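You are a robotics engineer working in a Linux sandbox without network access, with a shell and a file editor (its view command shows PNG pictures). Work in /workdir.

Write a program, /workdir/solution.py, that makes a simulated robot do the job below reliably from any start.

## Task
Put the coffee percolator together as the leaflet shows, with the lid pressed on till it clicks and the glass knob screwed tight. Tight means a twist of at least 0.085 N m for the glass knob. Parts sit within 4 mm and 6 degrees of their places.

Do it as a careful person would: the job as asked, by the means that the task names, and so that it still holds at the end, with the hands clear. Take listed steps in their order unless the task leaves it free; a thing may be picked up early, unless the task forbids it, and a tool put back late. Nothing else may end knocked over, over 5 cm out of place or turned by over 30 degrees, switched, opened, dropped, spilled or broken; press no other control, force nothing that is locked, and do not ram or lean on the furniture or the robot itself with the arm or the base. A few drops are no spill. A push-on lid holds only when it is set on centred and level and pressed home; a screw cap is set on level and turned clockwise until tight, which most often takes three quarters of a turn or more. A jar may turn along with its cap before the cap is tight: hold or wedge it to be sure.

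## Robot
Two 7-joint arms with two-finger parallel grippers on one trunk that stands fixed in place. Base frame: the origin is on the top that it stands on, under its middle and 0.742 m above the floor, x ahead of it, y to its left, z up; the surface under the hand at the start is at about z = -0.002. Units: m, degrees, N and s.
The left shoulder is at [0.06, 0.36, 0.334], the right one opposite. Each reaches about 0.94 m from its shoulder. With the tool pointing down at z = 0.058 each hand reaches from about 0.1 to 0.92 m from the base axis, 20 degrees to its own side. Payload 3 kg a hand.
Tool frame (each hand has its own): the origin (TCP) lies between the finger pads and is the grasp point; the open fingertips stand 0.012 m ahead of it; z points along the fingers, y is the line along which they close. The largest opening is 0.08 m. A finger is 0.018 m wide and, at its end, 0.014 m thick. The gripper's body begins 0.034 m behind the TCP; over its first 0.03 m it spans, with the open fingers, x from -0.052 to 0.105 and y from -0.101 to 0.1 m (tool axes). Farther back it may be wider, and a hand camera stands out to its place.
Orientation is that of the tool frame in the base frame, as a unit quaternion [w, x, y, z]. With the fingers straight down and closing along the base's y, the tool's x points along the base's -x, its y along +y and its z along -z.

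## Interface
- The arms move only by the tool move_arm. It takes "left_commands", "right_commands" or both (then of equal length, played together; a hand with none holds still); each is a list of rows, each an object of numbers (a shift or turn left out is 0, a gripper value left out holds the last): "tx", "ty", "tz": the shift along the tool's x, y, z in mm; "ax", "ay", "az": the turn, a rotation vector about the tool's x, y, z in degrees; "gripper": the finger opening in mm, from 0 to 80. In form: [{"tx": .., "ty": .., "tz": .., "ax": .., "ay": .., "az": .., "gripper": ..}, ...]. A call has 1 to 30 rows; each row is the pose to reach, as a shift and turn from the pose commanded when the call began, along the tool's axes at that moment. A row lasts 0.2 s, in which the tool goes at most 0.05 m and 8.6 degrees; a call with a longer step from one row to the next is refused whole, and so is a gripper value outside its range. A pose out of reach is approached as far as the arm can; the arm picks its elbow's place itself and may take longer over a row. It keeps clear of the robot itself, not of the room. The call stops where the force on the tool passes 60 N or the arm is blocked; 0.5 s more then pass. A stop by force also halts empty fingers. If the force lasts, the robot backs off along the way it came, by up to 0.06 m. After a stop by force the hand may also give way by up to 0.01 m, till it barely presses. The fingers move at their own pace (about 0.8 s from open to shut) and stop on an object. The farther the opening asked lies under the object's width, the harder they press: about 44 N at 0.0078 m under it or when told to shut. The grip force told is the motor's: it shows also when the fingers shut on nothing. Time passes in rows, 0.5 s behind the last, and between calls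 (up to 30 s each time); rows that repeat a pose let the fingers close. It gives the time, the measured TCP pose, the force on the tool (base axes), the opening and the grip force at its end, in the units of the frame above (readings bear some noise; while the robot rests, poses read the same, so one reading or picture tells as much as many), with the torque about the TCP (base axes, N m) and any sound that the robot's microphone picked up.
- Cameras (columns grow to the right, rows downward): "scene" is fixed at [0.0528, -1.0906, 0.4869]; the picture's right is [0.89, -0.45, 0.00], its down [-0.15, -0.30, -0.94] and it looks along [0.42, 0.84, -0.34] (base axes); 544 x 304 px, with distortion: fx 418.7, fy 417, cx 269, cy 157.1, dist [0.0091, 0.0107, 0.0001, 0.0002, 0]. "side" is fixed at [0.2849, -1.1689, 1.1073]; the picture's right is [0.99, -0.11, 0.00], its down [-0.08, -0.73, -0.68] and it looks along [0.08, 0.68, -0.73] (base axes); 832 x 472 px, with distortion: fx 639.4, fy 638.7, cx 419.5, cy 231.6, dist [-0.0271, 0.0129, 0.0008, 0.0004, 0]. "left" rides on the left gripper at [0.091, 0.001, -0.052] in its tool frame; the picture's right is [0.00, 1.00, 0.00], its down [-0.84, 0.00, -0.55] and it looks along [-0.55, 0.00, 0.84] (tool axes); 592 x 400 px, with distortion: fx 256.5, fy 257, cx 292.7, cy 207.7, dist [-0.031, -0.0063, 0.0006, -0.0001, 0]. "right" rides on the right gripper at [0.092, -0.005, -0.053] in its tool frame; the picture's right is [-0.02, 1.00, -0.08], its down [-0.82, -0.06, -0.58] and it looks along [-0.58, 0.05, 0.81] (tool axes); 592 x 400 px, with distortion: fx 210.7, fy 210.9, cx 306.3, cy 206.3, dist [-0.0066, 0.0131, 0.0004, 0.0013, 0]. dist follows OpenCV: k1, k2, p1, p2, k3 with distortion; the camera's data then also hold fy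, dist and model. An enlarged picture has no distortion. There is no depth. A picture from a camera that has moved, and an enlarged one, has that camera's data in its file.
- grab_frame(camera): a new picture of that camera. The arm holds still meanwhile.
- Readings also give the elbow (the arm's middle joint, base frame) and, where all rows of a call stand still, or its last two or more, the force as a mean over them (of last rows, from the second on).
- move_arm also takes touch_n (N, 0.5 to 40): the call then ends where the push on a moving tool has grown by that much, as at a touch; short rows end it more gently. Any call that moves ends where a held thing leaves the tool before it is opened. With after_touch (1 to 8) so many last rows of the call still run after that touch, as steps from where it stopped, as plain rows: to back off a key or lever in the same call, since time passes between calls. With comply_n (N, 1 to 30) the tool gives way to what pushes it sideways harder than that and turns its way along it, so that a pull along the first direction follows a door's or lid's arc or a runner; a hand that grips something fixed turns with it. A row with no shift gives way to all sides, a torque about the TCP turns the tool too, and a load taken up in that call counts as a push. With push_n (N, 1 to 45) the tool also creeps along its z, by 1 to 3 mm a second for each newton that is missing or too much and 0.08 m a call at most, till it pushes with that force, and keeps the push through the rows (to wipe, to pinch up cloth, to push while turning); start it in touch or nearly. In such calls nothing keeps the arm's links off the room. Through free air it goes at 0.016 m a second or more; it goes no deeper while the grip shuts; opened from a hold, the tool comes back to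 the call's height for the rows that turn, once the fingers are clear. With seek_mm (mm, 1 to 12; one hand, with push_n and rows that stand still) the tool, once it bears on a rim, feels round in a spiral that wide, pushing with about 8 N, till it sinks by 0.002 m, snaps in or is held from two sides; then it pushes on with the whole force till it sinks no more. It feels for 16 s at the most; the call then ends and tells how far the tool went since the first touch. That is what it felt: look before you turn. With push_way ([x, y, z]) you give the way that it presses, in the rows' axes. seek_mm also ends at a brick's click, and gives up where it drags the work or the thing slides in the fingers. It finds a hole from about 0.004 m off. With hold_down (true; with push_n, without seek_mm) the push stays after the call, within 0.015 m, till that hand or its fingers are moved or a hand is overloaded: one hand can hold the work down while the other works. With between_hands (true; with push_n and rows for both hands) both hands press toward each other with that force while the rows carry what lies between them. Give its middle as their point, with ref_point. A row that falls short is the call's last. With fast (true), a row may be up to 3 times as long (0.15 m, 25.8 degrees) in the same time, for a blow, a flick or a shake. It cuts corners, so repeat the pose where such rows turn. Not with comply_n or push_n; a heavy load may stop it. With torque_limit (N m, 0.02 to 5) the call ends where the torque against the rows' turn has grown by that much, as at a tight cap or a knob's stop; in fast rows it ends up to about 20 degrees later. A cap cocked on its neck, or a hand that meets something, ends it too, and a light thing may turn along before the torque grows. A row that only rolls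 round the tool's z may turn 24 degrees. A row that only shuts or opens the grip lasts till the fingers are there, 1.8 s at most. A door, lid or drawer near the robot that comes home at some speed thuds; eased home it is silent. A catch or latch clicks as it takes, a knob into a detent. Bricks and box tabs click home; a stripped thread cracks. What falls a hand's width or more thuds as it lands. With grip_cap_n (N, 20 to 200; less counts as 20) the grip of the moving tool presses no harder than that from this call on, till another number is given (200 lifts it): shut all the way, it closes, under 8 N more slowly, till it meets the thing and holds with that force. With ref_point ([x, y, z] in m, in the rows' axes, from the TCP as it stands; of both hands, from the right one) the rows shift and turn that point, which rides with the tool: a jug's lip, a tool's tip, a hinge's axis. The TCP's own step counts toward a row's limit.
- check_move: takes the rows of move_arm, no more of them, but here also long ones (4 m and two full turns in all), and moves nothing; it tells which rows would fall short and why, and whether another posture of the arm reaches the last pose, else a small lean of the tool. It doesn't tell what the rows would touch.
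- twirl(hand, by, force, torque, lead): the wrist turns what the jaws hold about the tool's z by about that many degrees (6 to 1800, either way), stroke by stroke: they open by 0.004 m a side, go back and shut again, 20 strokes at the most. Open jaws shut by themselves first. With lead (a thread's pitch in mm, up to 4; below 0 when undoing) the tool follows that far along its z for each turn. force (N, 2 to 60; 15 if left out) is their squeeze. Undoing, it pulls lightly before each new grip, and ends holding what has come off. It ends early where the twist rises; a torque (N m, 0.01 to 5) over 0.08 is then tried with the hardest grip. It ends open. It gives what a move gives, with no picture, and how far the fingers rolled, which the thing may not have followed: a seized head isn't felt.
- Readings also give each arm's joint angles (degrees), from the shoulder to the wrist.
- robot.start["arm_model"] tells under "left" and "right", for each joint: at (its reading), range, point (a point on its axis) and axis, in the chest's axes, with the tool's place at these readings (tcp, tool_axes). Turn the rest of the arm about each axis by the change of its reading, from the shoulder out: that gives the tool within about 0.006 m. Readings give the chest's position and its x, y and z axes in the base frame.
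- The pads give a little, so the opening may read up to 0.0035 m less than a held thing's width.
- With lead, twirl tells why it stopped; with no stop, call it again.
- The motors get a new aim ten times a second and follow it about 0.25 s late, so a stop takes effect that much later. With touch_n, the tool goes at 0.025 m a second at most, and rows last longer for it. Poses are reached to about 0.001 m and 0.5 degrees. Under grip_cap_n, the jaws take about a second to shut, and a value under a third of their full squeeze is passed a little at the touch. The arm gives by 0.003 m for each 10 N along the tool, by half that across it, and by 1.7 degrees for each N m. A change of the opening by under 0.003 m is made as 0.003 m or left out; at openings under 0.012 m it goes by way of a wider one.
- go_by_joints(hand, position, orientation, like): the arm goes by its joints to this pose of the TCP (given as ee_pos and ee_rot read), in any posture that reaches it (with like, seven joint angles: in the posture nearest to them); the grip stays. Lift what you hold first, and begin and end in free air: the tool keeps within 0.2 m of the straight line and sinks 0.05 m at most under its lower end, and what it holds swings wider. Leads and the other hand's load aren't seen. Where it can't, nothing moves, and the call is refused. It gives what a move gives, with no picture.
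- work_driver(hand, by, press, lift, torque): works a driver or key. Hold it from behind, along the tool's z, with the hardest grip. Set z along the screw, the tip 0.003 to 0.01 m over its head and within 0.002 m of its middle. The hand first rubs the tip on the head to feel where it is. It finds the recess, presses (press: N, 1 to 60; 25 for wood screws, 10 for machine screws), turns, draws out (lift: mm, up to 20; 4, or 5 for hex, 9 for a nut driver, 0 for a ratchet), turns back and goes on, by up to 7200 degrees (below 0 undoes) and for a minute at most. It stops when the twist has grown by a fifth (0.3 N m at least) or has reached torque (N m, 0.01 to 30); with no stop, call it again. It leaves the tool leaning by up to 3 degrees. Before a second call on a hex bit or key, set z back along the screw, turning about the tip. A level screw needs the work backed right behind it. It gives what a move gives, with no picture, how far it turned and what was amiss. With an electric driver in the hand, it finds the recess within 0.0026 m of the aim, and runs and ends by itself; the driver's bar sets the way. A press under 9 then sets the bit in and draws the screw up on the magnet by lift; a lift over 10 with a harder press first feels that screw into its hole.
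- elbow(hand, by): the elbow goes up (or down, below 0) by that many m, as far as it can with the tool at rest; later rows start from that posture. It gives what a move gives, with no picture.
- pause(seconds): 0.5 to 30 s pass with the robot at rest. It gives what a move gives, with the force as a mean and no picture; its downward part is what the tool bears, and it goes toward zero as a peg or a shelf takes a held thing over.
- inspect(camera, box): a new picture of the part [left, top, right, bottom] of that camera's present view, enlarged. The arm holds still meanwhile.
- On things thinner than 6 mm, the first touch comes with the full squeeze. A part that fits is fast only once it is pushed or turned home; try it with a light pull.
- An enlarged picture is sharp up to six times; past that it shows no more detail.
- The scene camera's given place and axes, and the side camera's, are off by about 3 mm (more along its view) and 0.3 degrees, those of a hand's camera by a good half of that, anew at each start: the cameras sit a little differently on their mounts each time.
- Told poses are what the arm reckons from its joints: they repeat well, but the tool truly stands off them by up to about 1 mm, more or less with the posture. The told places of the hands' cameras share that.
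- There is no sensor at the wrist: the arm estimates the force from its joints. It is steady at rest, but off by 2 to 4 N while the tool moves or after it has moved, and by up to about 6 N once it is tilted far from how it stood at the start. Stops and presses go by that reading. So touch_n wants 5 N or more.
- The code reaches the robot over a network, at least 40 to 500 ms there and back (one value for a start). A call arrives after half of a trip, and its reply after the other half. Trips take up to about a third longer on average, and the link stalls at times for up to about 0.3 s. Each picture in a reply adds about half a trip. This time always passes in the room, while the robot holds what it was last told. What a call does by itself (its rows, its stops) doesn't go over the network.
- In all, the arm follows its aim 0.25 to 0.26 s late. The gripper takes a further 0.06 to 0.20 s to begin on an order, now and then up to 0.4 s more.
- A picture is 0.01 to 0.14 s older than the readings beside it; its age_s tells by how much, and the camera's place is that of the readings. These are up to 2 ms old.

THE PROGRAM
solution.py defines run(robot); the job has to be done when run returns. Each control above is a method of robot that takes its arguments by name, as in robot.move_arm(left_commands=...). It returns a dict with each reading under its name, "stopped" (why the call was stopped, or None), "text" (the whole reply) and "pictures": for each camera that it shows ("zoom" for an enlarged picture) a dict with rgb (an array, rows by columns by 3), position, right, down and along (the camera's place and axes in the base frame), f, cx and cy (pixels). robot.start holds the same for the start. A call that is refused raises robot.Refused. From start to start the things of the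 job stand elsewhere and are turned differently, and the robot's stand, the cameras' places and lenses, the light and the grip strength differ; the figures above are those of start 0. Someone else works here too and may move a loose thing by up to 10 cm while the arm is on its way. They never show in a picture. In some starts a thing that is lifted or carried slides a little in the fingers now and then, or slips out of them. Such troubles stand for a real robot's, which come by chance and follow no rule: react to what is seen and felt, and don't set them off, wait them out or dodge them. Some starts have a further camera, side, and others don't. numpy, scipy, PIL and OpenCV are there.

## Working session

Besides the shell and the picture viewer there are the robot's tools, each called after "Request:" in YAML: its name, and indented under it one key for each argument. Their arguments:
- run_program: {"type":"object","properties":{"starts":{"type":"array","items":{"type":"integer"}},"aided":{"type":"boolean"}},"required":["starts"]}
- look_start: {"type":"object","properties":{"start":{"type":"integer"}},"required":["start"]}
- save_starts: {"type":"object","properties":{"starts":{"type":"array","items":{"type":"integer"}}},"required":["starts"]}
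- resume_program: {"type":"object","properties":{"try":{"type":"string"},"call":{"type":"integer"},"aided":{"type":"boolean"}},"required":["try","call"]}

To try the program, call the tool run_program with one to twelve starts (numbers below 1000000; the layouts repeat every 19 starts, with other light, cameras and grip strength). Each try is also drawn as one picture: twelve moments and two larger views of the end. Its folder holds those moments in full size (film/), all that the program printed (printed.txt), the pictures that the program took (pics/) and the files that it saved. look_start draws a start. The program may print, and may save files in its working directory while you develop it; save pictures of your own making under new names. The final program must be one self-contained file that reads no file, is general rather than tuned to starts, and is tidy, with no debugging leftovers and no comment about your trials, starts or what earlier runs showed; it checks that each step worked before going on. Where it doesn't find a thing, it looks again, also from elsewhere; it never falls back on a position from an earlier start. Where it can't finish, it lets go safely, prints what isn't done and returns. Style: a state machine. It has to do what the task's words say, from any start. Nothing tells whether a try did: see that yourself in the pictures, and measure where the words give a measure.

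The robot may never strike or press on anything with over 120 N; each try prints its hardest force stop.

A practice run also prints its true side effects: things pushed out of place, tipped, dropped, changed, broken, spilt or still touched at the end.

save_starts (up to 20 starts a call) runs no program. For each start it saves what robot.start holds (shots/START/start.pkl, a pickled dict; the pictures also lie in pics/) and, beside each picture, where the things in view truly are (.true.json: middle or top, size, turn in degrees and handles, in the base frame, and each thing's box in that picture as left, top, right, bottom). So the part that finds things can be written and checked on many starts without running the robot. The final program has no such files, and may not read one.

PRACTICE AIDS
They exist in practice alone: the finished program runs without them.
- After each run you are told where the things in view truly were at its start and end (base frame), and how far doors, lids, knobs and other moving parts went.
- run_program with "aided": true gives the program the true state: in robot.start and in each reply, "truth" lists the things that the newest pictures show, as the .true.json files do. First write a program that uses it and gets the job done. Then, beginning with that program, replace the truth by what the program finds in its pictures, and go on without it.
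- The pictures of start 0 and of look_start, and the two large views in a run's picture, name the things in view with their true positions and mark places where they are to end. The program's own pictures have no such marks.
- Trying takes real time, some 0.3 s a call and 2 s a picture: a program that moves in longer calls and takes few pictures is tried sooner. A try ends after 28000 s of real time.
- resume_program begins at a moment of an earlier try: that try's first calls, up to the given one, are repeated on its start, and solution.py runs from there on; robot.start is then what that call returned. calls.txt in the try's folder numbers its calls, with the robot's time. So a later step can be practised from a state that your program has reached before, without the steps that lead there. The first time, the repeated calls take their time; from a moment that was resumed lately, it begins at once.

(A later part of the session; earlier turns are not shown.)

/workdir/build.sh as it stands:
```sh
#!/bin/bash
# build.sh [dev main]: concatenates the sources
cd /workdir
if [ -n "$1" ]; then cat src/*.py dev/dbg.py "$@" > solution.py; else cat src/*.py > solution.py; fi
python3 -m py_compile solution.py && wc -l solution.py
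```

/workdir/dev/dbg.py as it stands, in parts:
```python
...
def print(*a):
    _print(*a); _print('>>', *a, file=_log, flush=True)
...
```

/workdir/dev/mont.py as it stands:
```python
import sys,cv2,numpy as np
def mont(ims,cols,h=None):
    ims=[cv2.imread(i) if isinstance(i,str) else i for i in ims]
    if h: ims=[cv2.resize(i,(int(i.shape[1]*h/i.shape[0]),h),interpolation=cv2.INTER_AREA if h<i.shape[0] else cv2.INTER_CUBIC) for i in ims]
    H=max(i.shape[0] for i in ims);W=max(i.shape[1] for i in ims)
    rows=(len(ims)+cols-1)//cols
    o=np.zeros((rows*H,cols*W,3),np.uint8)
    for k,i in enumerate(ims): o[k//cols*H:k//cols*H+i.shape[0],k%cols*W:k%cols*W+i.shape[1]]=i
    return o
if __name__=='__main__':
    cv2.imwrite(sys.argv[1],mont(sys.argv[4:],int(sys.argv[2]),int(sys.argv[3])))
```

```bash
cd /workdir && cat src/60_plan.py src/35_room.py
```

```text
# ---------------------------------------------------------------- grasps and postures

HOVER, LIFT = 0.06, 0.07
PITCHES = (0, -15, 15, -22, 22, -30, 30, -45, 45, -60, 60, -75, 75)
LYING_PITCHES = PITCHES[1:] + (-90, 90, -110, 110, -130, 130)
END_HOLDS = {'spring': (0, 9, 18), 'knob': (0, 16.5, 33), 'handle': (-23.3, 94, 14)}       # x, z and width in mm

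# A grasp is the tool's pose in the thing's frame, with the width between the fingers.
Grasp = namedtuple('Grasp', 'cost T width')
# A pick begins at a posture over the thing, and ends with a shift of it and a roll about the tool's z.
Pick = namedtuple('Pick', 'cost name hand joints grasp shift roll', defaults=[0])


def cheapest(plans):
    return min((plan for plan in plans if plan and plan[0] < np.inf), key=lambda plan: plan[0], default=None)


def effort(a, b):
    return norm(a - b) / 100


def wide_opening(width):
    return min(width + 0.015, 0.08)


class Planner:
    """Chooses the hand, the grasp and the postures for bringing a part to its seat."""

    def __init__(self, room, hands):
        self.room, self.hands = room, hands
        self.shunned = []              # tool poses at which a grip has failed

    def grasps(self, name):
        """Grasps from above and at a slant; all but the handle's can be spun about the thing's axis."""
        room, size = self.room, self.room.size * MM
        if name == 'pot' and 'lid' in room.seated:
            top, grasp = room.seat(room.seated[-1]), self.grasps(room.seated[-1])[0]
            return [grasp._replace(T=inverse(room.pot.T) @ top.T @ grasp.T)]
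        if name == 'pot':
            return [Grasp(0, pose(DOWN, (0, 48.5 * size, 134 * size + FINGERTIP)), 3 * size)]
        part, lies, found = PARTS[name], room.things[name].lies(), []
        holds = [(0, 0, 0, 0, part.width)]       # cost, heading, x, further depth, width
        if name == 'handle':
            holds = [hold for heading in (0, 180) for hold in (
                (0, heading, -22, 0, 17.6), (1.5, heading, 0, 4, 19.6), (1.5, heading + 90, -15.7, 12, 52.6),
                (3, heading, TANG_X, 3, 17.6))]
            holds += [(2, heading, 0, 55, 20.4) for heading in range(0, 360, 90) if lies]
        if name == 'stem' and lies:
            holds = [(cost, 0, 0, depth, part.width) for cost, depth in enumerate((35, 0, 90))]
        for pitch in LYING_PITCHES if lies else PITCHES:
            lean = np.radians(90 if lies else abs(pitch))
            height = part.tips * size + FINGERTIP * np.cos(lean) + 8 * MM * np.sin(lean)
            found += [Grasp(cost + abs(pitch) / (8 if name in ROUND else 24),
                            pose(tool_axes(heading, pitch), (x * size, 0, height - depth * size)), width * size)
                      for cost, heading, x, depth, width in holds
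                      if x > TANG_X or tool_axes(heading, pitch)[0, 2] > 0.6]
        return sorted(found, key=lambda grasp: grasp.cost)

    def end_grasps(self, name):
        """Grasps that close along a lying part's axis. They serve only to lay it elsewhere."""
        if name not in END_HOLDS or not self.room.things[name].lies():
            return []
        x, z, width = np.array(END_HOLDS[name]) * self.room.size * MM
        return [Grasp(8, pose(turn('ZX', (heading, roll)) @ DOWN, (x, 0, z)), width)
                for heading in ((0, 180) if name == 'handle' else (50, 70, 90, 110, 130)) for roll in (-90, 90)]

    def lift(self, name):
        """The shift that takes a part out of the pot, or off the table past whatever overhangs it."""
        body, seat = self.room.things[name], self.room.seat(name, PARTS[name].clear)
        if norm(level(body.T[:3, 3] - seat.T[:3, 3])) < 0.04:
            return max((seat.T - body.T)[2, 3], 0.04) * UP
        away, corners = unit(self.room.away(body.middle())), body.corners()
        for aside in (0.04, 0, 0.08) if near_mounts(body, 0.03) else (0, 0.04, 0.08):
            shift = LIFT * UP + aside * away
            gap = self.room.distance(corners + np.linspace(0 * shift, shift, 12)[:, None], (name,)).min(1)
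            if gap.min() > min(gap[0], 5 * MM) - 2 * MM:
                return shift
        return LIFT * UP

    def picks(self, hand, name, grasp, shift, guarded=True, roll=0):
        """The ways in which a hand can take a thing with a grasp."""
        body, opening = self.room.things[name], wide_opening(grasp.width)
        touching = (name, *(self.room.seated if name == 'pot' else ()))
        tips = grid([-0.008, 0.008], np.array([-1, 1]) * (opening / 2 + 0.014), [FINGERTIP])
        for spin in [0] if name == 'handle' else range(0, 360, 15):
            T = spun(body.T, spin) @ grasp.T
            rise = max(self.room.table + 1.5 * MM - apply(T, tips)[:, 2].min(), 0)
            if rise > 10 * MM or T[2, 2] > -0.2 or body.lies() and abs(T[2, 1]) > 0.45:
                continue
            T = shifted(T, rise * UP)
            cost, joints = hand.best_posture([backed_off(T, HOVER), T, spun(shifted(T, shift), roll)], 0.005,
                                             opening=opening, touching=touching, guarded=guarded)
            if cost < np.inf:
                cost += grasp.cost + 0.3 * effort(hand.joints, joints) + 6 * abs(T[2, 1])
                cost += sum(4 * (offset(T, failed) < 0.01) for failed in self.shunned)
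                yield Pick(cost, name, hand, joints, grasp._replace(T=inverse(body.T) @ T), shift, roll)

    def release_height(self, name, grasp):
        """Where the part is let go. The spring's seat lies deeper than the fingers reach, so it slides down."""
        if name != 'spring':
            return PARTS[name].seat
        return float(np.interp(angle_between(grasp.T[:3, 2], -UP), (0, 45, 60), (114, 136, 141)))

    def sidesteps(self, hand, name, grasp):
        """Shifts from over the seat, in the tool frame, after which the camera sees the pot past the held part."""
        held = self.room.seat(name, PARTS[name].clear)
        above = held.T @ grasp.T
        target = self.room.pot.place(np.array((SOCKET_X, 0, SOCKET_TOP) if name == 'handle' else (0, 0, 150)) * MM)
        found = []
        for shift in circle(40 if name == 'handle' else 100, 25, 24)[:, :3]:
            view = hand.view_from(shifted(above, shift))
            shown = view.shows(target + circle(15, 0, 8)[:, :3], [held.moved(shift)]).mean()
            found.append((shown - 0.3 * np.abs(view.project(target) / view.centre - 1).max(), shift @ above[:3, :3]))
        return [best(entry for entry in found if way * entry[1][1] > 0)[1] for way in (-1, 1)]

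    def placings(self, hand, name, grasp):
        """(cost, posture beside the seat) for each way of putting the part on with a grasp."""
        low, high = (self.room.seat(name, height).T for height in (self.release_height(name, grasp), PARTS[name].clear))
        for step in self.sidesteps(hand, name, grasp):
            for spin in range(0, 360, 20) if name in ROUND else [0]:
                above, end = spun(high, spin) @ grasp.T, spun(low, spin) @ grasp.T
                beside = above @ pose(p=step)
                cost, joints = hand.best_posture([beside, above, end], 0.002,
                                                 opening=grasp.width + 0.01, touching=('pot', *PARTS))
                if cost < np.inf:
                    below = level(beside[:3, 3]) + grid([0], [0], [0.02, 0.06, 0.1, 0.14])
                    yield cost + 20 * max(0.05 - self.room.distance(below, (name,)).min(), 0), joints

    def free_spots(self, name, near):
        """A few places on the bare table with room around them."""
        spots = grid(np.arange(0.25, 0.56, 0.05), np.arange(-0.3, 0.31, 0.05), [self.room.table + 0.03])
        room = np.minimum(self.room.distance(spots, (name,)), MOUNTS.distance(spots) - 0.05)
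        return best_few(((min(gap, 0.12) + 0.05 * self.room.bare_share(spot, 0.06) - 0.1 * norm(spot - near)
                          - 0.1 * norm(spot - TABLE_MIDDLE), level(spot)) for spot, gap in zip(spots, room)), 3)

    def set_downs(self, hand, name, grasp, near, lying):
        """(cost, posture over the place, body there) for each way of standing or laying the part on the table."""
        ways = FALLEN.get(name, ()) if lying else [(0, 0)]
        if lying and name in ROUND:
            ways = [(tilt, spin - bearing(grasp.T[:3, 1])) for tilt, _ in ways[:1] for spin in (-90, 90)]
        stances = [self.room.resting(name, yaw, *way) for way in ways for yaw in range(0, 360, 30)]
        for spot in self.free_spots(name, near):
            for body in stances:
                body = body.moved(spot - level(body.middle()))
                end = body.T @ grasp.T
                if end[2, 2] < -0.2:
                    cost, joints = hand.best_posture([shifted(end, LIFT * UP), end, backed_off(end, HOVER)], 0.006,
                                                     opening=grasp.width + 0.012, touching=(name,))
                    if cost < np.inf:
                        yield cost, joints, body

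    def set_down(self, hand, name, grasp):
        """The best way of putting the held part on the table so that it can be taken further, or None."""
        for lying in (False, True):
            ways = self.set_downs(hand, name, grasp, hand.T[:3, 3], lying)
            ways = best_few(((-way[0] - effort(hand.joints, way[1]), way) for way in ways), 12)
            for way in ways:
                with self.room.supposing(name, way[2]):
                    if self.direct(name) or lying and self.by_the_table(name):
                        return way
            if ways:
                return ways[0]
        return None

    def direct(self, name):
        """The best pick with which the part can go straight to its seat, or None."""
        chosen, shift = None, self.lift(name)
        for grasp in self.grasps(name):
            if chosen and chosen.cost < grasp.cost + 2.5:
                break
            for hand in self.hands:
                picks = list(self.picks(hand, name, grasp, shift))
                placings = list(self.placings(hand, name, picks[0].grasp)) if picks else []
                chosen = cheapest([chosen] + [pick._replace(cost=pick.cost + cost + effort(pick.joints, joints))
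                                              for pick in picks for cost, joints in placings])
        return chosen

    def by_the_table(self, name, lying=False):
        """The best pick with which the part can be stood or laid on a free spot, or None.

        Where every pick comes close to the robot's mounts, the robot is asked which of them it allows.
        """
        shift, body = self.lift(name), self.room.things[name]
        deep = self.grasps(name) + self.end_grasps(name) * lying
        shallow = [grasp._replace(cost=grasp.cost + 3, T=backed_off(grasp.T, 8 * MM)) for grasp in deep]
        for grasps, guarded in ((deep, True), (deep + shallow, False) if near_mounts(body) else (shallow, True)):
            picks = [pick for grasp in grasps for hand in self.hands
                     for pick in self.picks(hand, name, grasp, shift, guarded)]
            allowed = (pick for pick in sorted(picks, key=lambda pick: pick.cost)
                       if guarded or pick.hand.may_reach(backed_off(body.T @ pick.grasp.T, -2 * MM)))
            for pick in islice(allowed, 20):
                if any(self.set_downs(pick.hand, name, pick.grasp, body.middle(), lying)):
                    return pick
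        return None

    def pick_of(self, name):
        return self.direct(name) or self.by_the_table(name) or self.by_the_table(name, lying=True)

    def making_room(self, name):
        """A pick of the loose part, or of the pot, that is in this part's way, or None."""
        room, middle = self.room, self.room.things[name].middle()
        for other in [part for part in PARTS if part in room.things and part not in (name, *room.seated)]:
            if room.things[other].distance([middle])[0] < 0.1:
                with room.supposing(other, None):
                    freed = self.pick_of(name)
                pick = freed and self.by_the_table(other)
                if pick:
                    return pick
        for far, angle in grid((0.025, 0.045, 0.08), (0, -45, 45)):
            shift = far * turn('z', angle) @ unit(level(room.pot.middle() - middle))
            if room.has_space_for(room.pot.moved(shift)):
                with room.supposing('pot', room.pot.moved(shift)):
                    freed = self.pick_of(name)
                if freed:
                    return self.pick_of_pot(shift)
        return None

    def turning_pot(self):
        """A pick that turns the pot clockwise by its knob, where its socket is hard to get at, or None."""
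        room = self.room
        turned = {angle: room.pot.at(spun(room.pot.T, -angle)) for angle in range(0, 181, 15)}

        def ways(pot):
            with room.supposing('pot', pot):
                found = (way for grasp in self.grasps('handle') for hand in self.hands
                         for way in self.placings(hand, 'handle', grasp))
                return len(list(islice(found, 30)))

        now = ways(room.pot)
        if now < 15 and all(room.has_space_for(turned[angle]) for angle in (15, 30, 45, 60)) \
                and any(ways(turned[angle]) > 2 * now for angle in (60, 120, 180)):
            return self.pick_of_pot(np.zeros(3), 60)
        return None

    def pick_of_pot(self, shift, roll=0):
        grasp = self.grasps('pot')[0]
        return cheapest(pick for hand in self.hands for pick in self.picks(hand, 'pot', grasp, shift, roll=roll))

    def next_pick(self, name):
        """The pick that brings the part nearer to its seat, or None."""
        return (name == 'handle' and self.turning_pot()) or self.pick_of(name) or self.making_room(name)


# ---------------------------------------------------------------- the room and what is in it

# The parts in the leaflet's order. In mm: the width in the fingers, the least height of the fingertips on the
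# part, and the heights of its foot in the pot: when seated, when it meets its guide and when it is clear.
Part = namedtuple('Part', 'width tips seat entry clear guide')
PARTS = {
    'stem': Part(8, 122, 4, 11, 158, 'pot'),
    'spring': Part(13.4, 2, 67.6, 150, 165, 'stem'),
    'basket': Part(14.4, 32, 85.6, 150, 165, 'stem'),
    'spreader': Part(24, 4.2, 127.6, 137.6, 165, 'basket'),
    'lid': Part(36, 20.5, 133, 140, 165, 'pot'),
    'knob': Part(35.5, 10, 159, 166, 182, 'lid'),
    'handle': Part(18, 83, SOCKET_TOP - HANDLE_ARM, SOCKET_TOP - TANG_END, 100, 'pot'),
}
ROUND = ('stem', 'spring', 'basket', 'spreader', 'lid', 'knob')
THREAD, THREAD_TURN = 5.0, 630         # how far the knob sinks (mm) and turns (degrees) as it is screwed in

# How a part may lie after a fall: its tilt and its spin about its own axis.
FALLEN = {'stem': [(99.7, 0)], 'spring': [(90, 0)], 'knob': [(94, 0), (124, 0), (157, 0)],
          'block': [(90, 0), (90, 90)], 'handle': [(90, 90), (90, -90), (90, 0), (61, 180)]}

CELL = 0.005
CELLS = grid(np.arange(-0.05, 0.75, CELL), np.arange(-0.9, 0.9, CELL)).reshape(160, 360, 2)


def best(scored):
    return max(scored, key=lambda entry: entry[0], default=(0.0, None))


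def best_few(scored, count):
    return [body for _, body in sorted(scored, key=lambda entry: -entry[0])[:count]]


class Room:
    """The table and the things on it, as far as they have been seen."""

    WALL = 0.78                        # the arms keep behind this x

    def __init__(self):
        self.table, self.size = -0.005, 0.965      # first guesses, until the pot is measured
        self.unseen_height = 0.3                   # all below counts as filled until the table has been seen
        self.bare = np.ones(CELLS.shape[:2], np.float32)
        self.sides = (-1.0, 1.0)                   # y of the table's right and left edge
        self.things = {}
        self.seated = []

    @property
    def pot(self):
        return self.things['pot']

    def body(self, name, T):
        if name in ON_ITS_SIDE and -0.8 < T[2, 2] < 0.5:
            return Body(ON_ITS_SIDE[name], T, self.size)
        return Body(CLOSED_POT if name == 'pot' and 'lid' in self.seated else SHAPES[name], T, self.size)

    def others(self, *names):
        return [body for name, body in self.things.items() if name not in names]

    def put(self, name, body):
        """Notes where a thing is; the seated parts go with the pot."""
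        self.things[name] = self.body(name, body.T)
        for part in self.seated:
            self.things[part] = self.seat(part)

    @contextmanager
    def supposing(self, name, body):
        """For a while, a thing is elsewhere or, with no body, gone."""
        known, self.things = self.things, {other: self.things[other] for other in self.things if other != name}
        if body:
            self.put(name, body)
        try:
            yield
        finally:
            self.things = known

    def seat(self, name, height=None):
        """The part in its place in the pot, or at another height over that place."""
        foot = (SOCKET_X - TANG_X if name == 'handle' else 0, 0, PARTS[name].seat if height is None else height)
        return Body(SHAPES[name], pose(self.pot.T[:3, :3], self.pot.place(np.array(foot) * MM)), self.size)

    def sits(self, name, body, proud=0.0):
        """True if the body is in the part's seat, or up to so many mm over it."""
        x, y, z = (self.seat(name).local(body.middle()) - body.shape.middle) / MM
        return np.hypot(x, y) < 4 and -4 < z < 3.5 + proud and angle_between(body.T[:3, 2], UP) < 4.5

    def distance(self, points, skip=()):
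        """How far points are from the wall, the table and the things; skipping a thing skips the table."""
        flat = points.reshape(-1, 3)
        gap = self.WALL - flat[:, 0]
        if not skip:
            gap = np.minimum(gap, flat[:, 2] - self.table - self.unseen_height)
        for body in self.others(*skip):
            corners = body.corners()
            near = ((flat > corners.min(0) - 0.13) & (flat < corners.max(0) + 0.13)).all(1)
            if near.any():
                gap[near] = np.minimum(gap[near], body.distance(flat[near]))
        return gap.reshape(points.shape[:-1])

    def has_space_for(self, pot):
        corners = pot.corners()
        return min(self.distance(corners, ('pot', *self.seated)).min(), MOUNTS.distance(corners).min()) > 5 * MM

    def away(self, point):
        """The level step to a point from the nearest tall thing: the pot, the trunk or an arm's pedestal."""
        tall = (self.pot.middle(), np.zeros(3), SHOULDER, apply(MIRROR, SHOULDER))
        return min((level(point - at) for at in tall), key=norm)

    def covers(self, name, loose):
        """The things behind which it is no use to seek a thing."""
        return [MOUNTS] + self.others(name, *(('pot', *self.seated) if loose or name == 'pot' else ()))

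    def bare_share(self, point, radius):
        """The share of bare table top around a point."""
        near = ((CELLS - point[:2]) ** 2).sum(-1) < radius ** 2
        return float(self.bare[near].sum() * CELL ** 2 / (np.pi * radius ** 2))

    def map_table(self, views):
        """Notes where the top is bare, and finds its sides as long steps in its shade."""
        points = np.column_stack([CELLS.reshape(-1, 2), np.full(self.bare.size, self.table)])
        self.bare = steps = np.zeros_like(self.bare)
        for view in views:
            pixels = view.project(points).astype(np.float32).reshape(CELLS.shape)
            seen = cv2.remap(view.colours['table'].astype(np.float32), pixels, None, cv2.INTER_LINEAR)
            shade = cv2.remap(cv2.blur(view.smooth, (7, 7)) + 6, pixels, None, cv2.INTER_LINEAR,
                              borderValue=[np.nan] * 3)
            self.bare = np.maximum(self.bare, seen)
            steps = np.fmax(steps, np.linalg.norm(np.gradient(np.log(shade), axis=1), axis=-1))
        lines = CELLS[0, np.percentile(cv2.dilate(steps, np.ones((1, 3)))[20:130], 20, axis=0) > 0.09, 1]
        self.sides = lines[lines < -0.38].max(initial=-1), lines[lines > 0.38].min(initial=1)

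    def find_leaflet(self):
        """The leaflet's foot is a long straight gap in the bare top ahead of the robot."""
        right, left = np.clip(self.sides, -0.8, 0.8)
        ahead = (CELLS[..., 0] > 0.25) & (CELLS[..., 1] > right + 0.1) & (CELLS[..., 1] < left - 0.1)
        found = []
        for yaw in np.arange(-40, 41, 2):
            x, y = (grid(*[np.arange(-54, 55) * CELL] * 2) @ turn('z', yaw)[:2, :2]).T.reshape(2, 109, 109)
            under = (x > 0) & (x < 0.04) & (np.abs(y) < 0.21)
            around = (np.abs(x) < 0.04) & (np.abs(y) < 0.25) & ~under
            score = cv2.filter2D(self.bare, -1, around / around.sum() - under / under.sum()) * np.where(ahead, 1, 0.7)
            found.append((score.max(), (CELLS.reshape(-1, 2)[score.argmax()], yaw)))
        score, (foot, yaw) = best(found)
        if score > 0.5:
            self.things['leaflet'] = Body(SHAPES['leaflet'], pose(turn('ZY', (yaw, LEAFLET_LEAN)), (*foot, self.table)))

    def resting(self, name, yaw=0.0, tilt=0.0, spin=0.0):
        """A thing as it rests on the table."""
        body = self.body(name, pose(turn('ZYZ', (yaw, tilt, spin))))
        return body.moved(UP * (self.table - body.corners()[:, 2].min()))

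    def standing(self, name):
        yaws = [0] if name in ROUND else range(0, 180 if name == 'block' else 360, 15)
        return [self.resting(name, yaw) for yaw in yaws]

    def lying(self, name):
        yaws = range(0, 360, 5 if name == 'stem' else 10)
        return [self.resting(name, yaw, *way) for way in FALLEN.get(name, ()) for yaw in yaws]

    def propped(self, name):
        """Poses of a long part that lies with one end on something."""
        ways = [(tilt + by, spin) for tilt, spin in FALLEN[name][:2] for by in (15, -12, -25, -38)]
        yaws = range(0, 360, 6 if name == 'stem' else 12)
        return [self.resting(name, yaw, *way).moved(3 * MM * UP) for way in ways for yaw in yaws]

    def perched(self, name, heights):
        """Poses of a part that leans on something, with its foot so many mm over the table."""
        leans = [(0, 0)] + [(yaw, tilt) for tilt in (13, 27, 42) for yaw in range(0, 360, 40)]
        return [Body(SHAPES[name], pose(turn('ZYZ', (yaw, tilt, -yaw)) @ self.pot.T[:3, :3],
                                        UP * (self.table + height * MM * self.size)), self.size)
                for height in heights for yaw, tilt in leans]

    def search(self, name, views, stances, loose=False, avoid=()):
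        """The place where the views show a thing best, in one of some stances: (score up to 1, body).

        Loose stances are mere guesses of its height and lean. Places to avoid have been ruled out before.
        """
        tilts, found = defaultdict(list), []
        for body in stances:
            tilts[round(body.T[2, 2], 2)].append(body)
        for alike in tilts.values():
            guesses = [(score, body) for view in views for score, body in self.guesses(name, view, alike, loose)
                       if all(norm(body.middle() - at) > 0.025 for at in avoid)]
            found += best_few(guesses, 4 + len(views) // 4 + min(len(alike) // 9, 6))
        return best(self.confirm(name, views, body, loose) for body in found)

    def guesses(self, name, view, stances, loose):
        """Rough matches of some stances to the patches of the thing's colour in a view."""
        shape, covers = stances[0].shape, self.covers(name, loose)
        reach, grain = min(0.35 * shape.length, 0.04), np.clip(shape.radius / 6, 1 * MM, 2.5 * MM)
        if shape is ON_ITS_SIDE['stem']:
            reach, grain = shape.length / 2, 2 * MM
        middle = np.mean([body.middle() for body in stances], axis=0)
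        pixels = view.patches(shape.colour, shape.radius / view.pixel_size(view.onto_plane(view.centre, middle)))[:20]
        pixels = [pixel for pixel, place in zip(pixels, view.onto_plane(pixels, middle))
                  if view.shows(place, covers)[0] and self.bare_share(place, 0.1) > 0.25][:5]
        if loose:
            pixels.append(view.project(level(self.pot.T[:3, 3]) + middle[2] * UP))
        for pixel in pixels:
            starts = [body.moved(view.onto_plane(pixel, body.middle()) - body.middle()) for body in stances]
            for body in best_few((match(view, body, reach, grain) for body in starts), 3 + min(len(starts) // 12, 4)):
                yield match(view, body, reach / 3, min(grain, 1.5 * MM))

    def confirm(self, name, views, body, loose):
        """Settles a guess against all the views that show its place."""
        others = self.others(name, *(self.seated if name == 'pot' else ()))
        views = [view for view in views if view.shows(body.corners(), self.covers(name, loose)).mean() > 0.6]
        play = (8, 8, 8, 8, 8, 10, 0) if loose else (8, 8, 0, 0, 0, 10, 5 * (name == 'pot'))
        _, body = fit(views, body, play, others=others, reach=4)
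        total = 0.0
        for view in views:
            score, there = match(view, body, 3 * MM, 1.5 * MM, others)
            if score > 0.2:
                total += score * fit([view], there, (1, 1, 0, 0, 0, 1, body.shape.slack), others=others, reach=0.9)[0]
        on_table = self.sides[0] < body.middle()[1] < self.sides[1]
        return total / (len(views) + 0.15) * (1 if on_table else 0.6), body
```

```bash
cd /workdir && cat src/50_eyes.py; ls dev; cat dev/f.py; cat rs.sh
```

```text
# ---------------------------------------------------------------- looking

TABLE_MIDDLE = np.array([0.38, 0.0, 0.0])


class Eyes:
    """Finds and measures things with the hands' cameras."""

    def __init__(self, room, hands):
        self.room, self.hands = room, hands
        self.surveys = self.pairs = 0

    def look_from(self, cameras, target):
        """Brings a camera to one of some places; gives its hand."""
        near, far = self.hands if target[1] > 0 else self.hands[::-1]
        try:
            near.look_from(cameras, target)
            return near
        except Trouble:
            far.look_from(cameras, target)
            return far

    def survey(self):
        """Pictures of the whole table, from other places each time."""
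        dx, dy, _ = min(self.surveys, 1) * 0.06 * turn('z', 140 * self.surveys)[:, 0]
        self.surveys += 1
        views = []
        for hand, way in zip(self.hands, (1, -1)):
            for x, y in ((0.40 + dx, (0.45 + dy) * way), (0.43 + dx, (0.12 + dy) * way)):
                hand.look_from([(x, y, 0.6)], (x, y, 0), [0])
                if not hand.calibrated:
                    hand.calibrate()
                views += [hand.look_at(grid([x0, x0 + 0.39], [y0, y0 + 0.56], [0]), 0)
                          for x0 in (-0.04, 0.30) for y0 in (y - 0.5, y - 0.06)]
        self.room.map_table(views)
        self.room.find_leaflet()
        return views

    def gauge(self):
        """Views of the pot from two heights tell the size of the parts and the height of the table."""
        pot, axis = self.room.pot, self.room.pot.T[:3, 3]
        frame = pot.place(circle(72, 130)[:, :3])
        hand = self.look_from([axis + 0.58 * UP], axis)
        views = [hand.look_at(frame)]
        hand.look_from([axis + 0.36 * UP], axis)
        views.append(hand.look_at(frame))
        _, pot = best(match(views[1], Body(pot.shape, pot.T, size), 0.012) for size in np.arange(0.86, 1.1, 0.01))
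        _, pot = best(match(views[1], pot.turned(yaw), 0.002) for yaw in range(0, 360, 3))
        for _ in range(3):
            (_, far), (agreeing, near) = (fit([view], match(view, pot, 0.003, 0.5 * MM)[1], (5, 5, 30, 0, 0, 3, 0))
                                          for view in views)
            rims = [body.place(0.14 * UP) - view.eye for body, view in zip((far, near), views)]
            scale = (views[1].eye[2] - views[0].eye[2]) / (rims[0][2] - rims[1][2])
            origin = views[1].eye + scale * (near.T[:3, 3] - views[1].eye)
            pot = Body(pot.shape, pose(near.T[:3, :3], origin), pot.size * scale)
        if agreeing < 0.55 or abs(pot.T[2, 3]) > 0.03:
            raise Trouble('the pot does not look as it should')
        self.room.size, self.room.table = pot.size, pot.T[2, 3]
        self.room.put('pot', pot)

    def see_pot(self, hand, yaws=(0,)):
        """Finds the pot anew, near where it was."""
        pot = self.room.pot
        view = hand.look_at(pot.place(circle(72, 135)[:, :3]))
        held = [hand.held.carried(view.tool)] if hand.held else []
        shapes = {pot.shape, CLOSED_POT if 'spreader' in self.room.seated else pot.shape}
        _, pot = best(match(view, Body(shape, pot.T, pot.size), 0.015, 0.6 * MM, held, by_colour=False)
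                      for shape in shapes)
        _, pot = best(match(view, pot.turned(yaw), 1 * MM, 0.6 * MM, held, by_colour=False) for yaw in yaws)
        agreeing, pot = fit([view], pot, (2, 2, 0.4, 0, 0, 2, 0), others=held)
        if agreeing < 0.55:
            raise Trouble('the pot is not where it was')
        self.room.put('pot', pot)

    def seek_pot(self, hand):
        """Looks from higher up for the pot, which has been moved."""
        room, axis = self.room, self.room.pot.T[:3, 3]
        hand.look_from([axis + 0.5 * UP], axis)
        score, pot = room.search('pot', [hand.look_at(axis + circle(170, 140, 16)[:, :3])], room.standing('pot'))
        if score > 0.1:
            room.put('pot', pot)
        self.see_pot(hand, range(0, 360, 3))

    def pot_follows(self, hand, shift):
        """True if the pot is seen to have come along with the held part, rather than to stand where it stood."""
        pot = self.room.pot
        view = hand.look_at(np.vstack([pot.corners(), pot.corners() + shift]))
        held = [hand.held.carried(view.tool)]
        stayed, came = (fit([view], match(view, body, 5 * MM, 0.6 * MM, held, by_colour=False)[1],
                            (2, 2, 1, 1, 1, 2, 0), others=held)[0] for body in (pot, pot.moved(shift)))
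        return came > stayed

    def revisit_pot(self):
        axis = self.room.pot.T[:3, 3]
        self.see_pot(self.look_from([axis + 0.42 * UP], axis), range(0, 360, 3))

    def see_held(self, hand):
        """Measures how the part sits in the fingers, in which it may have slid."""
        view = hand.picture_of(hand.held.carried(hand.T), 14)
        held = hand.held.carried(view.tool)
        play = (0.5, 0.3, 1, 0.5, 1, 0, held.shape.slack)
        agreeing, seen = fit([view], held, play, about=view.tool)
        if agreeing < 0.75:
            slid = [held.carried(view.tool @ pose(turn('y', tilt), (x * MM, 0, z * MM)) @ inverse(view.tool))
                    for x, z, tilt in grid((0, -3, 3), np.arange(-4.5, 14, 1.5), range(-12, 13, 3))]
            slid = best_few(((match(view, body, 0.5 * MM, by_colour=False)[0], body) for body in slid), 6)
            fits = [fit([view], body, play, about=view.tool) for body in slid]
            agreeing, seen = best([(agreeing + 0.05, seen)] + fits)
        if agreeing < 0.5:
            raise Trouble('it does not sit well in the fingers')
        hand.held = seen.carried(inverse(view.tool))

    def see_seat(self, hand, name):
        """The seat of the held part, measured on the thing that guides it there."""
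        room, guide = self.room, PARTS[name].guide
        others = room.others(guide) + [hand.held.carried(hand.T)]
        if name == 'handle':
            view = hand.look_at(room.pot.place(room.pot.shape.solids[2].corners), 20)
            _, pot = best(match(view, room.pot.turned(yaw), 0.7 * MM, 0.3 * MM, others, by_colour=False)
                          for yaw in range(-10, 11))
            agreeing, pot = fit([view], pot, (0.5, 0.5, 0.3, 0, 0, 2, 0), others=others, reach=1)
            if agreeing < 0.5:
                raise Trouble('the socket is not where it was')
            room.put('pot', pot)
        if guide == 'pot':
            return room.seat(name)
        body = room.things[guide]
        top = UP * body.shape.corners[:, 2].max()
        view = hand.look_at(body.corners()[body.shape.corners[:, 2] > top[2] - 0.03])
        _, seen = match(view, body, 3 * MM, 0.25 * MM, others, by_colour=False)
        agreeing, seen = fit([view], seen, (2, 2, 0.3, 0.5, 0.5, 0, 0), body, others, pose(p=body.place(top)))
        return room.seat(name).moved(level(seen.place(top) - body.place(top)) * (agreeing > 0.45))

    def see_seated(self, hand, name):
        """True if the part is seen to sit in its seat: from above, or from the side where the pot does not hide it."""
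        room = self.room
        places = {'knob': circle(170, 310, 6)[:, :3], 'handle': grid([0.1, 0.2], [-0.15, 0.15], [0.33])}
        hand.look_from(room.pot.place(places.get(name, circle(60, 400, 4)[:, :3])),
                       room.pot.place((0.04 * (name == 'handle'), 0, 0.12)))
        self.see_pot(hand)
        seat, others = room.seat(name), room.others(name, *['pot'] * (name == 'lid'))
        view = hand.picture_of(seat)
        _, body = match(view, seat, 5 * MM, 0.4 * MM, others, by_colour=False)
        aside, proud = (0.1, -2) if name == 'knob' else (1, 0)
        agreeing, body = fit([view], body, (aside, aside, 2, 1, 1, 1, seat.shape.slack), seat, others)
        return agreeing > 0.68 and room.sits(name, body, proud)

    def from_two_sides(self, spot, height, aside, picture):
        """Two pictures of a spot, past the tall things near it, and from other sides each time."""
        self.pairs += 1
        away, around = self.room.away(spot), spot + circle(30, 0, 8)[:, :3]
        across = turn('z', bearing(away) + 90 + min(norm(away) / 0.3, 1) * wrap(140 * self.pairs) / 2)[:, 0]
        overs = level(spot) + height * UP + [0 * UP, 0.25 * level(TABLE_MIDDLE - spot), 0.7 * unit(away) * aside]
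        views = []
        for cameras in (overs - aside * across, overs + aside * across):
            hidden = np.array([MOUNTS.hides(around, camera).sum() for camera in cameras])
            views.append(picture(self.look_from(cameras[hidden <= hidden.min() + 1], spot)))
        return views

    def measure(self, name, views, body, lean):
        """Fits a part to several views, each of which may be a little off: (share of edges that agree, body)."""
        others = self.room.others(name) + [MOUNTS]
        _, body = fit(views, body, (3, 3, 3, lean, lean, 5, body.shape.slack), others=others, reach=3)
        return np.mean([fit([view], body, (0.6, 0.6, 0, 0, 0, 0, 0), others=others)[0] for view in views]), body

    def locate(self, name, spot):
        """The part near a spot, however it stands, lies or leans there, or None."""
        room = self.room
        around = level(spot) + circle(180, 30, 16)[:, :3]
        views = self.from_two_sides(level(spot), 0.48, 0.08, lambda hand: hand.look_at(around))
        searches = [(room.standing(name) + room.lying(name), False), (room.perched(name, (5, 20, 40)), True)]
        if norm(level(spot - room.pot.T[:3, 3])) < 0.2:
            low, high = PARTS[name].seat, PARTS[name].entry + 14
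            searches.insert(1, (room.perched(name, np.linspace(low, high, 3 + int(high - low) // 18)), True))
        if name in ('stem', 'handle'):
            searches.append((room.propped(name), True))
        found, close = [], None
        for stances, loose in searches:
            score, body = room.search(name, views, stances, loose)
            if score < 0.15:
                continue
            if not close or norm(body.middle() - spot) > 0.012:
                spot = body.middle()
                in_pot = norm(level(spot - room.pot.middle())) < 0.05 and 'lid' not in room.seated
                height, aside = (0.38, 0.06) if in_pot else (0.34 + 0.3 * spot[2], 0.13)
                close = self.from_two_sides(spot, height, aside, lambda hand: hand.picture_of(body, 16))
            score, body = best([room.confirm(name, close, body, loose), room.search(name, close, stances, loose)])
            agreeing, body = self.measure(name, close, body, 5 * loose)
            if loose and not body.lies():
                upright = self.measure(name, close, body.righted(), 0)
                agreeing, body = upright if upright[0] > agreeing - 0.1 else (agreeing, body)
            if score > 0.28 and agreeing > (0.64 if loose else 0.52):
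                found.append((score * agreeing * (0.8 if loose else 1), body))
                if agreeing > 0.8:
                    break
        return best(found)[1]

M8.pkl
ba.pkl
ba.py
base0.py
cal.py
col.py
dbg.py
det.py
dims.py
drops.py
e.py
e1.py
f.py
fing.py
fm.pkl
g.py
g2.py
k.py
lib.py
lint.py
m_cal.py
m_job.py
m_show.py
m_survey.py
mont.py
p2.py
p3.py
p4.py
p5.py
p6.py
parts.py
pl.py
pl2.py
pl3.py
slips.py
sub.py
t.py
t1.py
t10.py
t11.py
t12.py
t13.py
t14.py
t15.py
t2.py
t3.py
t4.py
t5.py
t6.py
t7.py
t8.py
t9.py
x_c.py
x_chk.py
x_drop.py
x_knob.py
x_q.py
xd.py
from lib import *
ims=[]
for a in sys.argv[3:]:
    if '_' in a: run=a; continue
    d=rundir(run); n=int(a)
    ims.append(cv2.imread(f'{d}/f{n:03d}.jpg') if n>0 and glob.glob(f'{d}/f{n:03d}.jpg') else bgr(loadv(run,abs(n))))
cv2.imwrite('/workdir/pics/a.png',mont(ims,int(sys.argv[1]),int(sys.argv[2])))
#!/bin/bash
# rs.sh RUN STATE_PART [nth] [extra main]: builds a program that resumes there
d=$(ls -d /workdir/runs/$(printf %03d ${1%_*})_$( [[ $1 == *_* ]] && echo start${1#*_} || echo '*') | head -1)
f=$(ls $d/s*_$2.pk | sort -V | sed -n "${3:-1}p"); echo $f
cd /workdir; echo "RESUME='$(base64 -w0 $f)'" > /tmp/resume.py; ./build.sh dev/m_job.py /tmp/resume.py $4
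```

```bash
cd /workdir/dev && cat lib.py; cat det.py; cat dbg.py; cat m_job.py; python3 -c "
from PIL import Image; import glob
for f in sorted(glob.glob('/workdir/runs/050_start209/pics/*.png')): print(f[-12:], Image.open(f).size, end='; ')"; cat /workdir/runs/050_start209/pics/043_zoom.json
```

```text
import glob,pickle,sys,json,time,re
sys.path.insert(0,'/workdir/dev')
from mont import mont
exec(compile(''.join(open(f).read() for f in sorted(glob.glob('/workdir/src/*.py'))),'/workdir/solution.py','exec'))
np.set_printoptions(precision=4,suppress=True,linewidth=200)
def rundir(n):
    a=str(n).split('_'); return sorted(glob.glob(f'/workdir/runs/{int(a[0]):03d}_'+('start'+a[1] if len(a)>1 else '*')))[0]
class _H: pass
def loadv(run,n):
    d=pickle.load(open(f'{rundir(run)}/v{n:03d}.pkl','rb'))
    h=_H(); h.opening=d['opening']; h.mount=inverse(d['tool'])@d['T']; h.side=d['side']
    v=View(dict(rgb=cv2.imdecode(d['png'],1)[:,:,::-1].copy(),f=d['f'],cx=d['centre'][0],cy=d['centre'][1]),h,d['tool']); v.side=d['side']; v.told=d['told']; v.n=n
    return v
def bgr(v): return v.rgb[:,:,::-1].copy()
if __name__=='__main__':
    cv2.imwrite('/workdir/pics/a.png',mont([bgr(loadv(sys.argv[1],int(n))) for n in sys.argv[4:]],int(sys.argv[2]),int(sys.argv[3])))
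def draw(v,bodies,others=(),im=None):
    im=bgr(v) if im is None else im
    for b in bodies:
        P,px,n=v.edges_of(b,[o for o in others if o is not b])
        if not len(P): continue
        g=v.pixel_size(b.place(P)); off,pl=v.nearest_edges(px,n,max(2,0.5*MM/np.median(g)))
        ok=(pl>0.15)&(np.abs(off)<np.maximum(0.45*MM/g,1.3))
        for p,k in zip(px,ok): cv2.circle(im,tuple(np.round(p*8).astype(int)),12,(0,255,0) if k else (0,0,255),-1,cv2.LINE_AA,3)
    return im
def remount(v,m):
    v.T=v.tool@m; v.eye=v.T[:3,3]; return v
def truth(s):
    th={}
    for k in range(s%19,200,19):
        for f in glob.glob(f'/workdir/shots/{k}/pics/*.true.json'):
            for t in json.load(open(f))['things']: th[{'plate':'spreader'}.get(t['name'].split()[-1],t['name'].split()[-1])]=t
    return th
def snap(run,pattern,k=0):
    import zlib
    d=pickle.loads(zlib.decompress(open(sorted(glob.glob(rundir(run)+'/s*_%s.pk'%pattern),key=lambda f:int(f.split('/s')[-1].split('_')[0]))[k],'rb').read()))
    SH=dict(SHAPES,closed=CLOSED_POT,fallen=ON_ITS_SIDE['knob'], **{'side_'+k:v for k,v in ON_ITS_SIDE.items()}); room=Room()
    room.table,room.size,room.bare=(d['room'][x][1] for x in ('table','size','bare')); room.unseen_height=0
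    room.seated=[x[1] for x in d['room']['seated'][1]]
    room.things={n:Body(SH[x[1]],x[2],x[3]) for n,x in d['room']['things'][1].items()}
    return room
from lib import *
def survey_views(run):
    d=rundir(run)
    if run.startswith('6_'): return [loadv(run,n) for n in range(1,21) if n%5!=1]
    try: ns=pickle.load(open(d+'/idx.pkl','rb'))['survey']
    except FileNotFoundError: ns=[int(x) for x in re.search(r'survey views \[(.*)\]',open(d+'/log.txt').read()).group(1).split(',')]
    return [loadv(run,n) for n in ns]
if __name__=='__main__':
  for run in sys.argv[1:]:
    vs=survey_views(run); st=int(rundir(run).split('start')[1]); T=truth(st); t0=time.process_time()
    room=Room(); room.map_table(vs); out=[]
    L=room.things.get('leaflet'); l=T['leaflet']
    out.append('leaf %s %.0f'%(((np.array(l['centre'])-L.T[:3,3])@turn('z',l['yaw']+90)*1000)[:2].round(),wrap(bearing(L.T[:3,0])-l['yaw']-90)) if L else 'NO LEAFLET')
    for n in ('pot','lid','basket','spreader','stem','knob','block','handle','spring'):
        sc,b=room.search(n,vs,room.stances(n))
        if b is None: out.append(n+' NONE'); continue
        if n=='pot':
            _,b=fit(vs,b,(5,5,5,0,0,5,4),reaches=(3,2,1.5,1,1)); room.size=b.size; room.table=b.T[2,3]; out.append('s %.3f z %.4f'%(b.size,room.table))
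        room.things[n]=b
        c=b.place((b.shape.corners.min(0)+b.shape.corners.max(0))/2)
        e=norm(c[:2]-T[n]['centre'][:2])*1000 if n in T else -1
        out.append('%s %.2f %.0f'%(n[:4],sc,e)+('/%.0f'%wrap(bearing(b.T[:3,0])-T[n]['yaw']) if n in('pot','handle') and n in T else ''))
    print(run,'|'.join(out),'t %.0f'%(time.process_time()-t0))

# ---- development hooks (not part of the final program)
import pickle as _pk, time as _time, os as _os
np.set_printoptions(precision=4, suppress=True, linewidth=200)
_n = [0]
_log = open('log.txt', 'w')
_print = print
def print(*a):
    _print(*a); _print('>>', *a, file=_log, flush=True)
def dlog(*a):
    _print(*a, file=_log, flush=True)
_look = Hand.look_at
def _look_at(self, *a, **k):
    v = _look(self, *a, **k)
    _n[0] += 1
    v.n = _n[0]
    _pk.dump(dict(png=cv2.imencode('.png', v.rgb[:, :, ::-1])[1], f=v.f, centre=v.centre, tool=v.tool, T=v.T, opening=self.opening, side=self.side, told=self.told_mount, things={n: (b.T, b.size) for n, b in self.room.things.items()}, table=self.room.table), open('v%03d.pkl' % _n[0], 'wb'))

    return v
Hand.look_at = _look_at
class _Rob:
    def __init__(s, r): s.r = r; s.start = r.start; s.Refused = r.Refused; s.k = 0; s.truth = {t['name']: t for t in r.start.get('truth') or []}
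    def __getattr__(s, name):
        def f(**kw):
            s.k += 1
            side = kw.get('hand') or kw.get('camera') or ('left' if 'left_commands' in kw else 'right')
            try:
                o = getattr(s.r, name)(**kw)
            except s.Refused as e:
                dlog(s.k, name, side, 'REFUSED', e); raise
            for t in o.get('truth') or []: s.truth[t['name']] = t
            if name == 'inspect': return o
            if name == 'check_move':
                dlog(s.k, 'check', side, 'no clear' not in o['text']); return o
            extra = [l for l in o['text'].split('\n') if not l.startswith(('left_', 'right_', 'chest', 't:')) and 'joints allow' not in l]
            opts = {k: v for k, v in kw.items() if k not in ('hand', 'position', 'orientation', 'like', 'left_commands', 'right_commands')}
            if side + '_ee_pos' in o:
                dq = (' dq%.1f' % np.abs(np.array(o[side + '_joint angles']) - kw['like']).max()) if 'like' in kw else ''
                dlog(s.k, name[:4], side[0], 't', o['t'], o[side + '_ee_pos'], 'F', o[side + '_ft_force'], 'Mz', o[side + '_wrist_torque'][2], 'op', o[side + '_opening'], o[side + '_gripper_force'], 'q', [int(x) for x in o[side + '_joint angles']], dq, opts or '', extra or '')
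            else:
                dlog(s.k, name, side, extra)
            return o
        return f
_SH = dict(SHAPES, closed=CLOSED_POT, **{'side_'+k:v for k,v in ON_ITS_SIDE.items()})
def _sname(b): return next(n for n, s in _SH.items() if s is b.shape)
import sys as _sys
_fit = fit
def _draw(v, b, others, tag):
    im = v.rgb[:, :, ::-1].copy()
    P, px, n = v.edges_of(b, others)
    if len(P):
        g = v.pixel_size(b.place(P)); off, pl = v.nearest_edges(px, n, max(2, 0.5 * MM / np.median(g)))
        ok = (pl > 0.15) & (np.abs(off) < np.maximum(0.45 * MM / g, 1.3))
        for p, k in zip(px, ok): cv2.circle(im, tuple(np.round(p * 8).astype(int)), 12, (0, 255, 0) if k else (0, 0, 255), -1, cv2.LINE_AA, 3)
    cv2.putText(im, '%d %s' % (v.n, tag), (4, 20), 0, 0.7, (0, 255, 255), 2)
    cv2.imwrite('f%03d.jpg' % v.n, im)
_bestfit = {}
def fit(views, body, play, expected=None, others=(), *a, **k):
    ag, b = _fit(views, body, play, expected, others, *a, **k)
    who = _sys._getframe(1).f_code.co_qualname.split('.<')[0].split('.')[-1]
    if who not in ('confirm', 'calibrate') and views:
        name = _sname(b)
        if ag >= _bestfit.get((views[-1].n, name), 0):
            _bestfit[views[-1].n, name] = ag
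            e = expected or body
            dlog('   fit', who, name, 'v%d' % views[-1].n, 'ag %.2f' % ag, 'at', (b.T[:3, 3] * 1000).round(1), 'd', ((b.T[:3, 3] - e.T[:3, 3]) * 1000).round(1), 'tilt %.1f' % angle_between(b.T[:3, 2], e.T[:3, 2]), 'yaw %.1f' % bearing(b.T[:3, 0]), 's %.3f' % b.size)
            _draw(views[-1], b, others, '%s %s %.2f' % (who, name, ag))
    return ag, b
_search = Room.search
def _search2(self, name, views, stances, *a, **k):
    t = _time.process_time(); sc, b = _search(self, name, views, stances, *a, **k)
    dlog('   search', name, 'v%d..%d' % (views[0].n, views[-1].n), len(stances), 'score %.2f' % sc, b and ((b.middle() * 1000).round(), 'tilt %.0f yaw %.0f' % (angle_between(b.T[:3, 2], UP), bearing(b.T[:3, 0] + b.T[:3, 2]))), 'cpu %.0f' % (_time.process_time() - t))
    return sc, b
Room.search = _search2
_height = Job.height
def _height2(self):
    h = _height(self); dlog('   height', self.due, '%.1f' % h); return h
Job.height = _height2
_stroke = Job.stroke; _turned = [0]
def _stroke2(self, angle, force):
    r, t = _stroke(self, angle, force); _turned[0] += r; dlog('   screw', round(_turned[0]), round(t, 2), round(force, 1), round(self.hand.T[2, 3] / MM, 1)); return r, t
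Job.stroke = _stroke2
def _true(robot, name):
    t = next((t for k, t in robot.truth.items() if k.split()[-1] == {'spreader': 'plate'}.get(name, name)), None)
    return t and (t['centre'], t['yaw'], t['tilt'])
_locate = Eyes.locate
def _locate2(self, name, spot):
    b = _locate(self, name, spot); dlog('   locate', name, b and ((b.middle() * 1000).round(), round(angle_between(b.T[:3, 2], UP))), 'true', _true(self.hands[0].robot, name)); return b
Eyes.locate = _locate2
_seated = Eyes.see_seated
def _seated2(self, hand, name):
    b = _seated(self, hand, name); dlog('   seated', name, b, 'true', _true(hand.robot, name)); return b
Eyes.see_seated = _seated2
def _enc(x):
    if isinstance(x, Body): return ('B', _sname(x), x.T, x.size)
    if isinstance(x, Hand): return ('H', x.side)
    if isinstance(x, Grasp): return ('G', tuple(x))
    if isinstance(x, Pick): return ('P', [_enc(v) for v in x])
    if isinstance(x, Counter): return ('V', x)
    if isinstance(x, dict): return ('D', {k: _enc(v) for k, v in x.items()})
    if isinstance(x, list): return ('L', [_enc(v) for v in x if not isinstance(v, View)])
    return ('V', x)
def _dec(x, job):
    k = x[0]
    if k == 'B': return Body(_SH[x[1]], x[2], x[3])
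    if k == 'H': return job.hands[x[1] == 'right']
    if k == 'G': return Grasp(*x[1])
    if k == 'P': return Pick(*[_dec(v, job) for v in x[1]])
    if k == 'D': return {a: _dec(v, job) for a, v in x[1].items()}
    if k == 'L': return [_dec(v, job) for v in x[1]]
    return x[1]
def _snap(job, robot, state):
    st = {k: v for k, v in robot.start.items() if k not in ('pictures', 'truth', 'text')}
    st['pictures'] = {s: dict(robot.start['pictures'][s], rgb=np.zeros(robot.start['pictures'][s]['rgb'].shape[:2] + (0,))) for s in ('left', 'right')}
    pick = lambda o, no: {k: _enc(v) for k, v in vars(o).items() if k not in no and not callable(v)}
    d = dict(start=st, state=state, n=_n[0], k=robot.k, job=pick(job, ('room', 'hands', 'planner', 'eyes')), room=pick(job.room, ()), hands=[pick(h, ('robot', 'room', 'chain', 'lens', 'resting_balls')) for h in job.hands])
    d['room']['bare'] = ('V', job.room.bare.round(1))
    import zlib
    open('s%03d_%s_%s.pk' % (robot.k, state, job.due), 'wb').write(zlib.compress(_pk.dumps(d)))
def run(robot):
    import functools, zlib, base64
    robot = _Rob(robot)
    d = _pk.loads(zlib.decompress(base64.b64decode(RESUME))) if 'RESUME' in globals() else None
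    if d: robot.start = d['start']; robot.k = d['k']; _n[0] = d['n']
    job = Job(robot)
    def wrapped(name, f):
        @functools.wraps(f)
        def g():
            if _sys._getframe(1).f_code.co_name == 'run':
                dlog('==', name, job.due, 'call', robot.k)
                _snap(job, robot, name)
            return f()
        return g
    for name, f in list(vars(Job).items()):
        if callable(f) and hasattr(f, '__code__') and f.__code__.co_argcount == 1 and name != 'run': setattr(job, name, wrapped(name, getattr(job, name)))
    if d:
        for o, vs in [(job, d['job']), (job.room, d['room']), *zip(job.hands, d['hands'])]:
            for k, v in vs.items(): setattr(o, k, _dec(v, job))
        job.begin = wrapped(d['state'], getattr(job, d['state']))
    try:
        (experiment(job, robot) if 'experiment' in globals() else job.run())
    finally:
        dlog('seated', len(job.room.seated), 'cpu %.0f' % _time.process_time())
000_left.png (592, 400); 00_right.png (592, 400); 00_scene.png (544, 304); 000_side.png (832, 472); 009_zoom.png (592, 399); 010_zoom.png (592, 399); 011_zoom.png (592, 399); 012_zoom.png (592, 399); 013_zoom.png (592, 399); 017_zoom.png (592, 399); 018_zoom.png (592, 399); 019_zoom.png (592, 399); 020_zoom.png (592, 399); 025_zoom.png (592, 399); 026_zoom.png (592, 399); 027_zoom.png (592, 399); 028_zoom.png (592, 399); 029_zoom.png (592, 399); 033_zoom.png (592, 399); 034_zoom.png (592, 399); 035_zoom.png (592, 399); 036_zoom.png (592, 399); 040_zoom.png (592, 399); 043_zoom.png (592, 399); {"position": [0.2768, -0.1013, 0.3549], "right": [0.0001, 1.0, -0.0001], "down": [1.0, -0.0001, 0.0013], "along": [0.0013, -0.0001, -1.0], "f": 614.9, "cx": 295.7, "cy": 201.0, "age_s": 0.02}
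```

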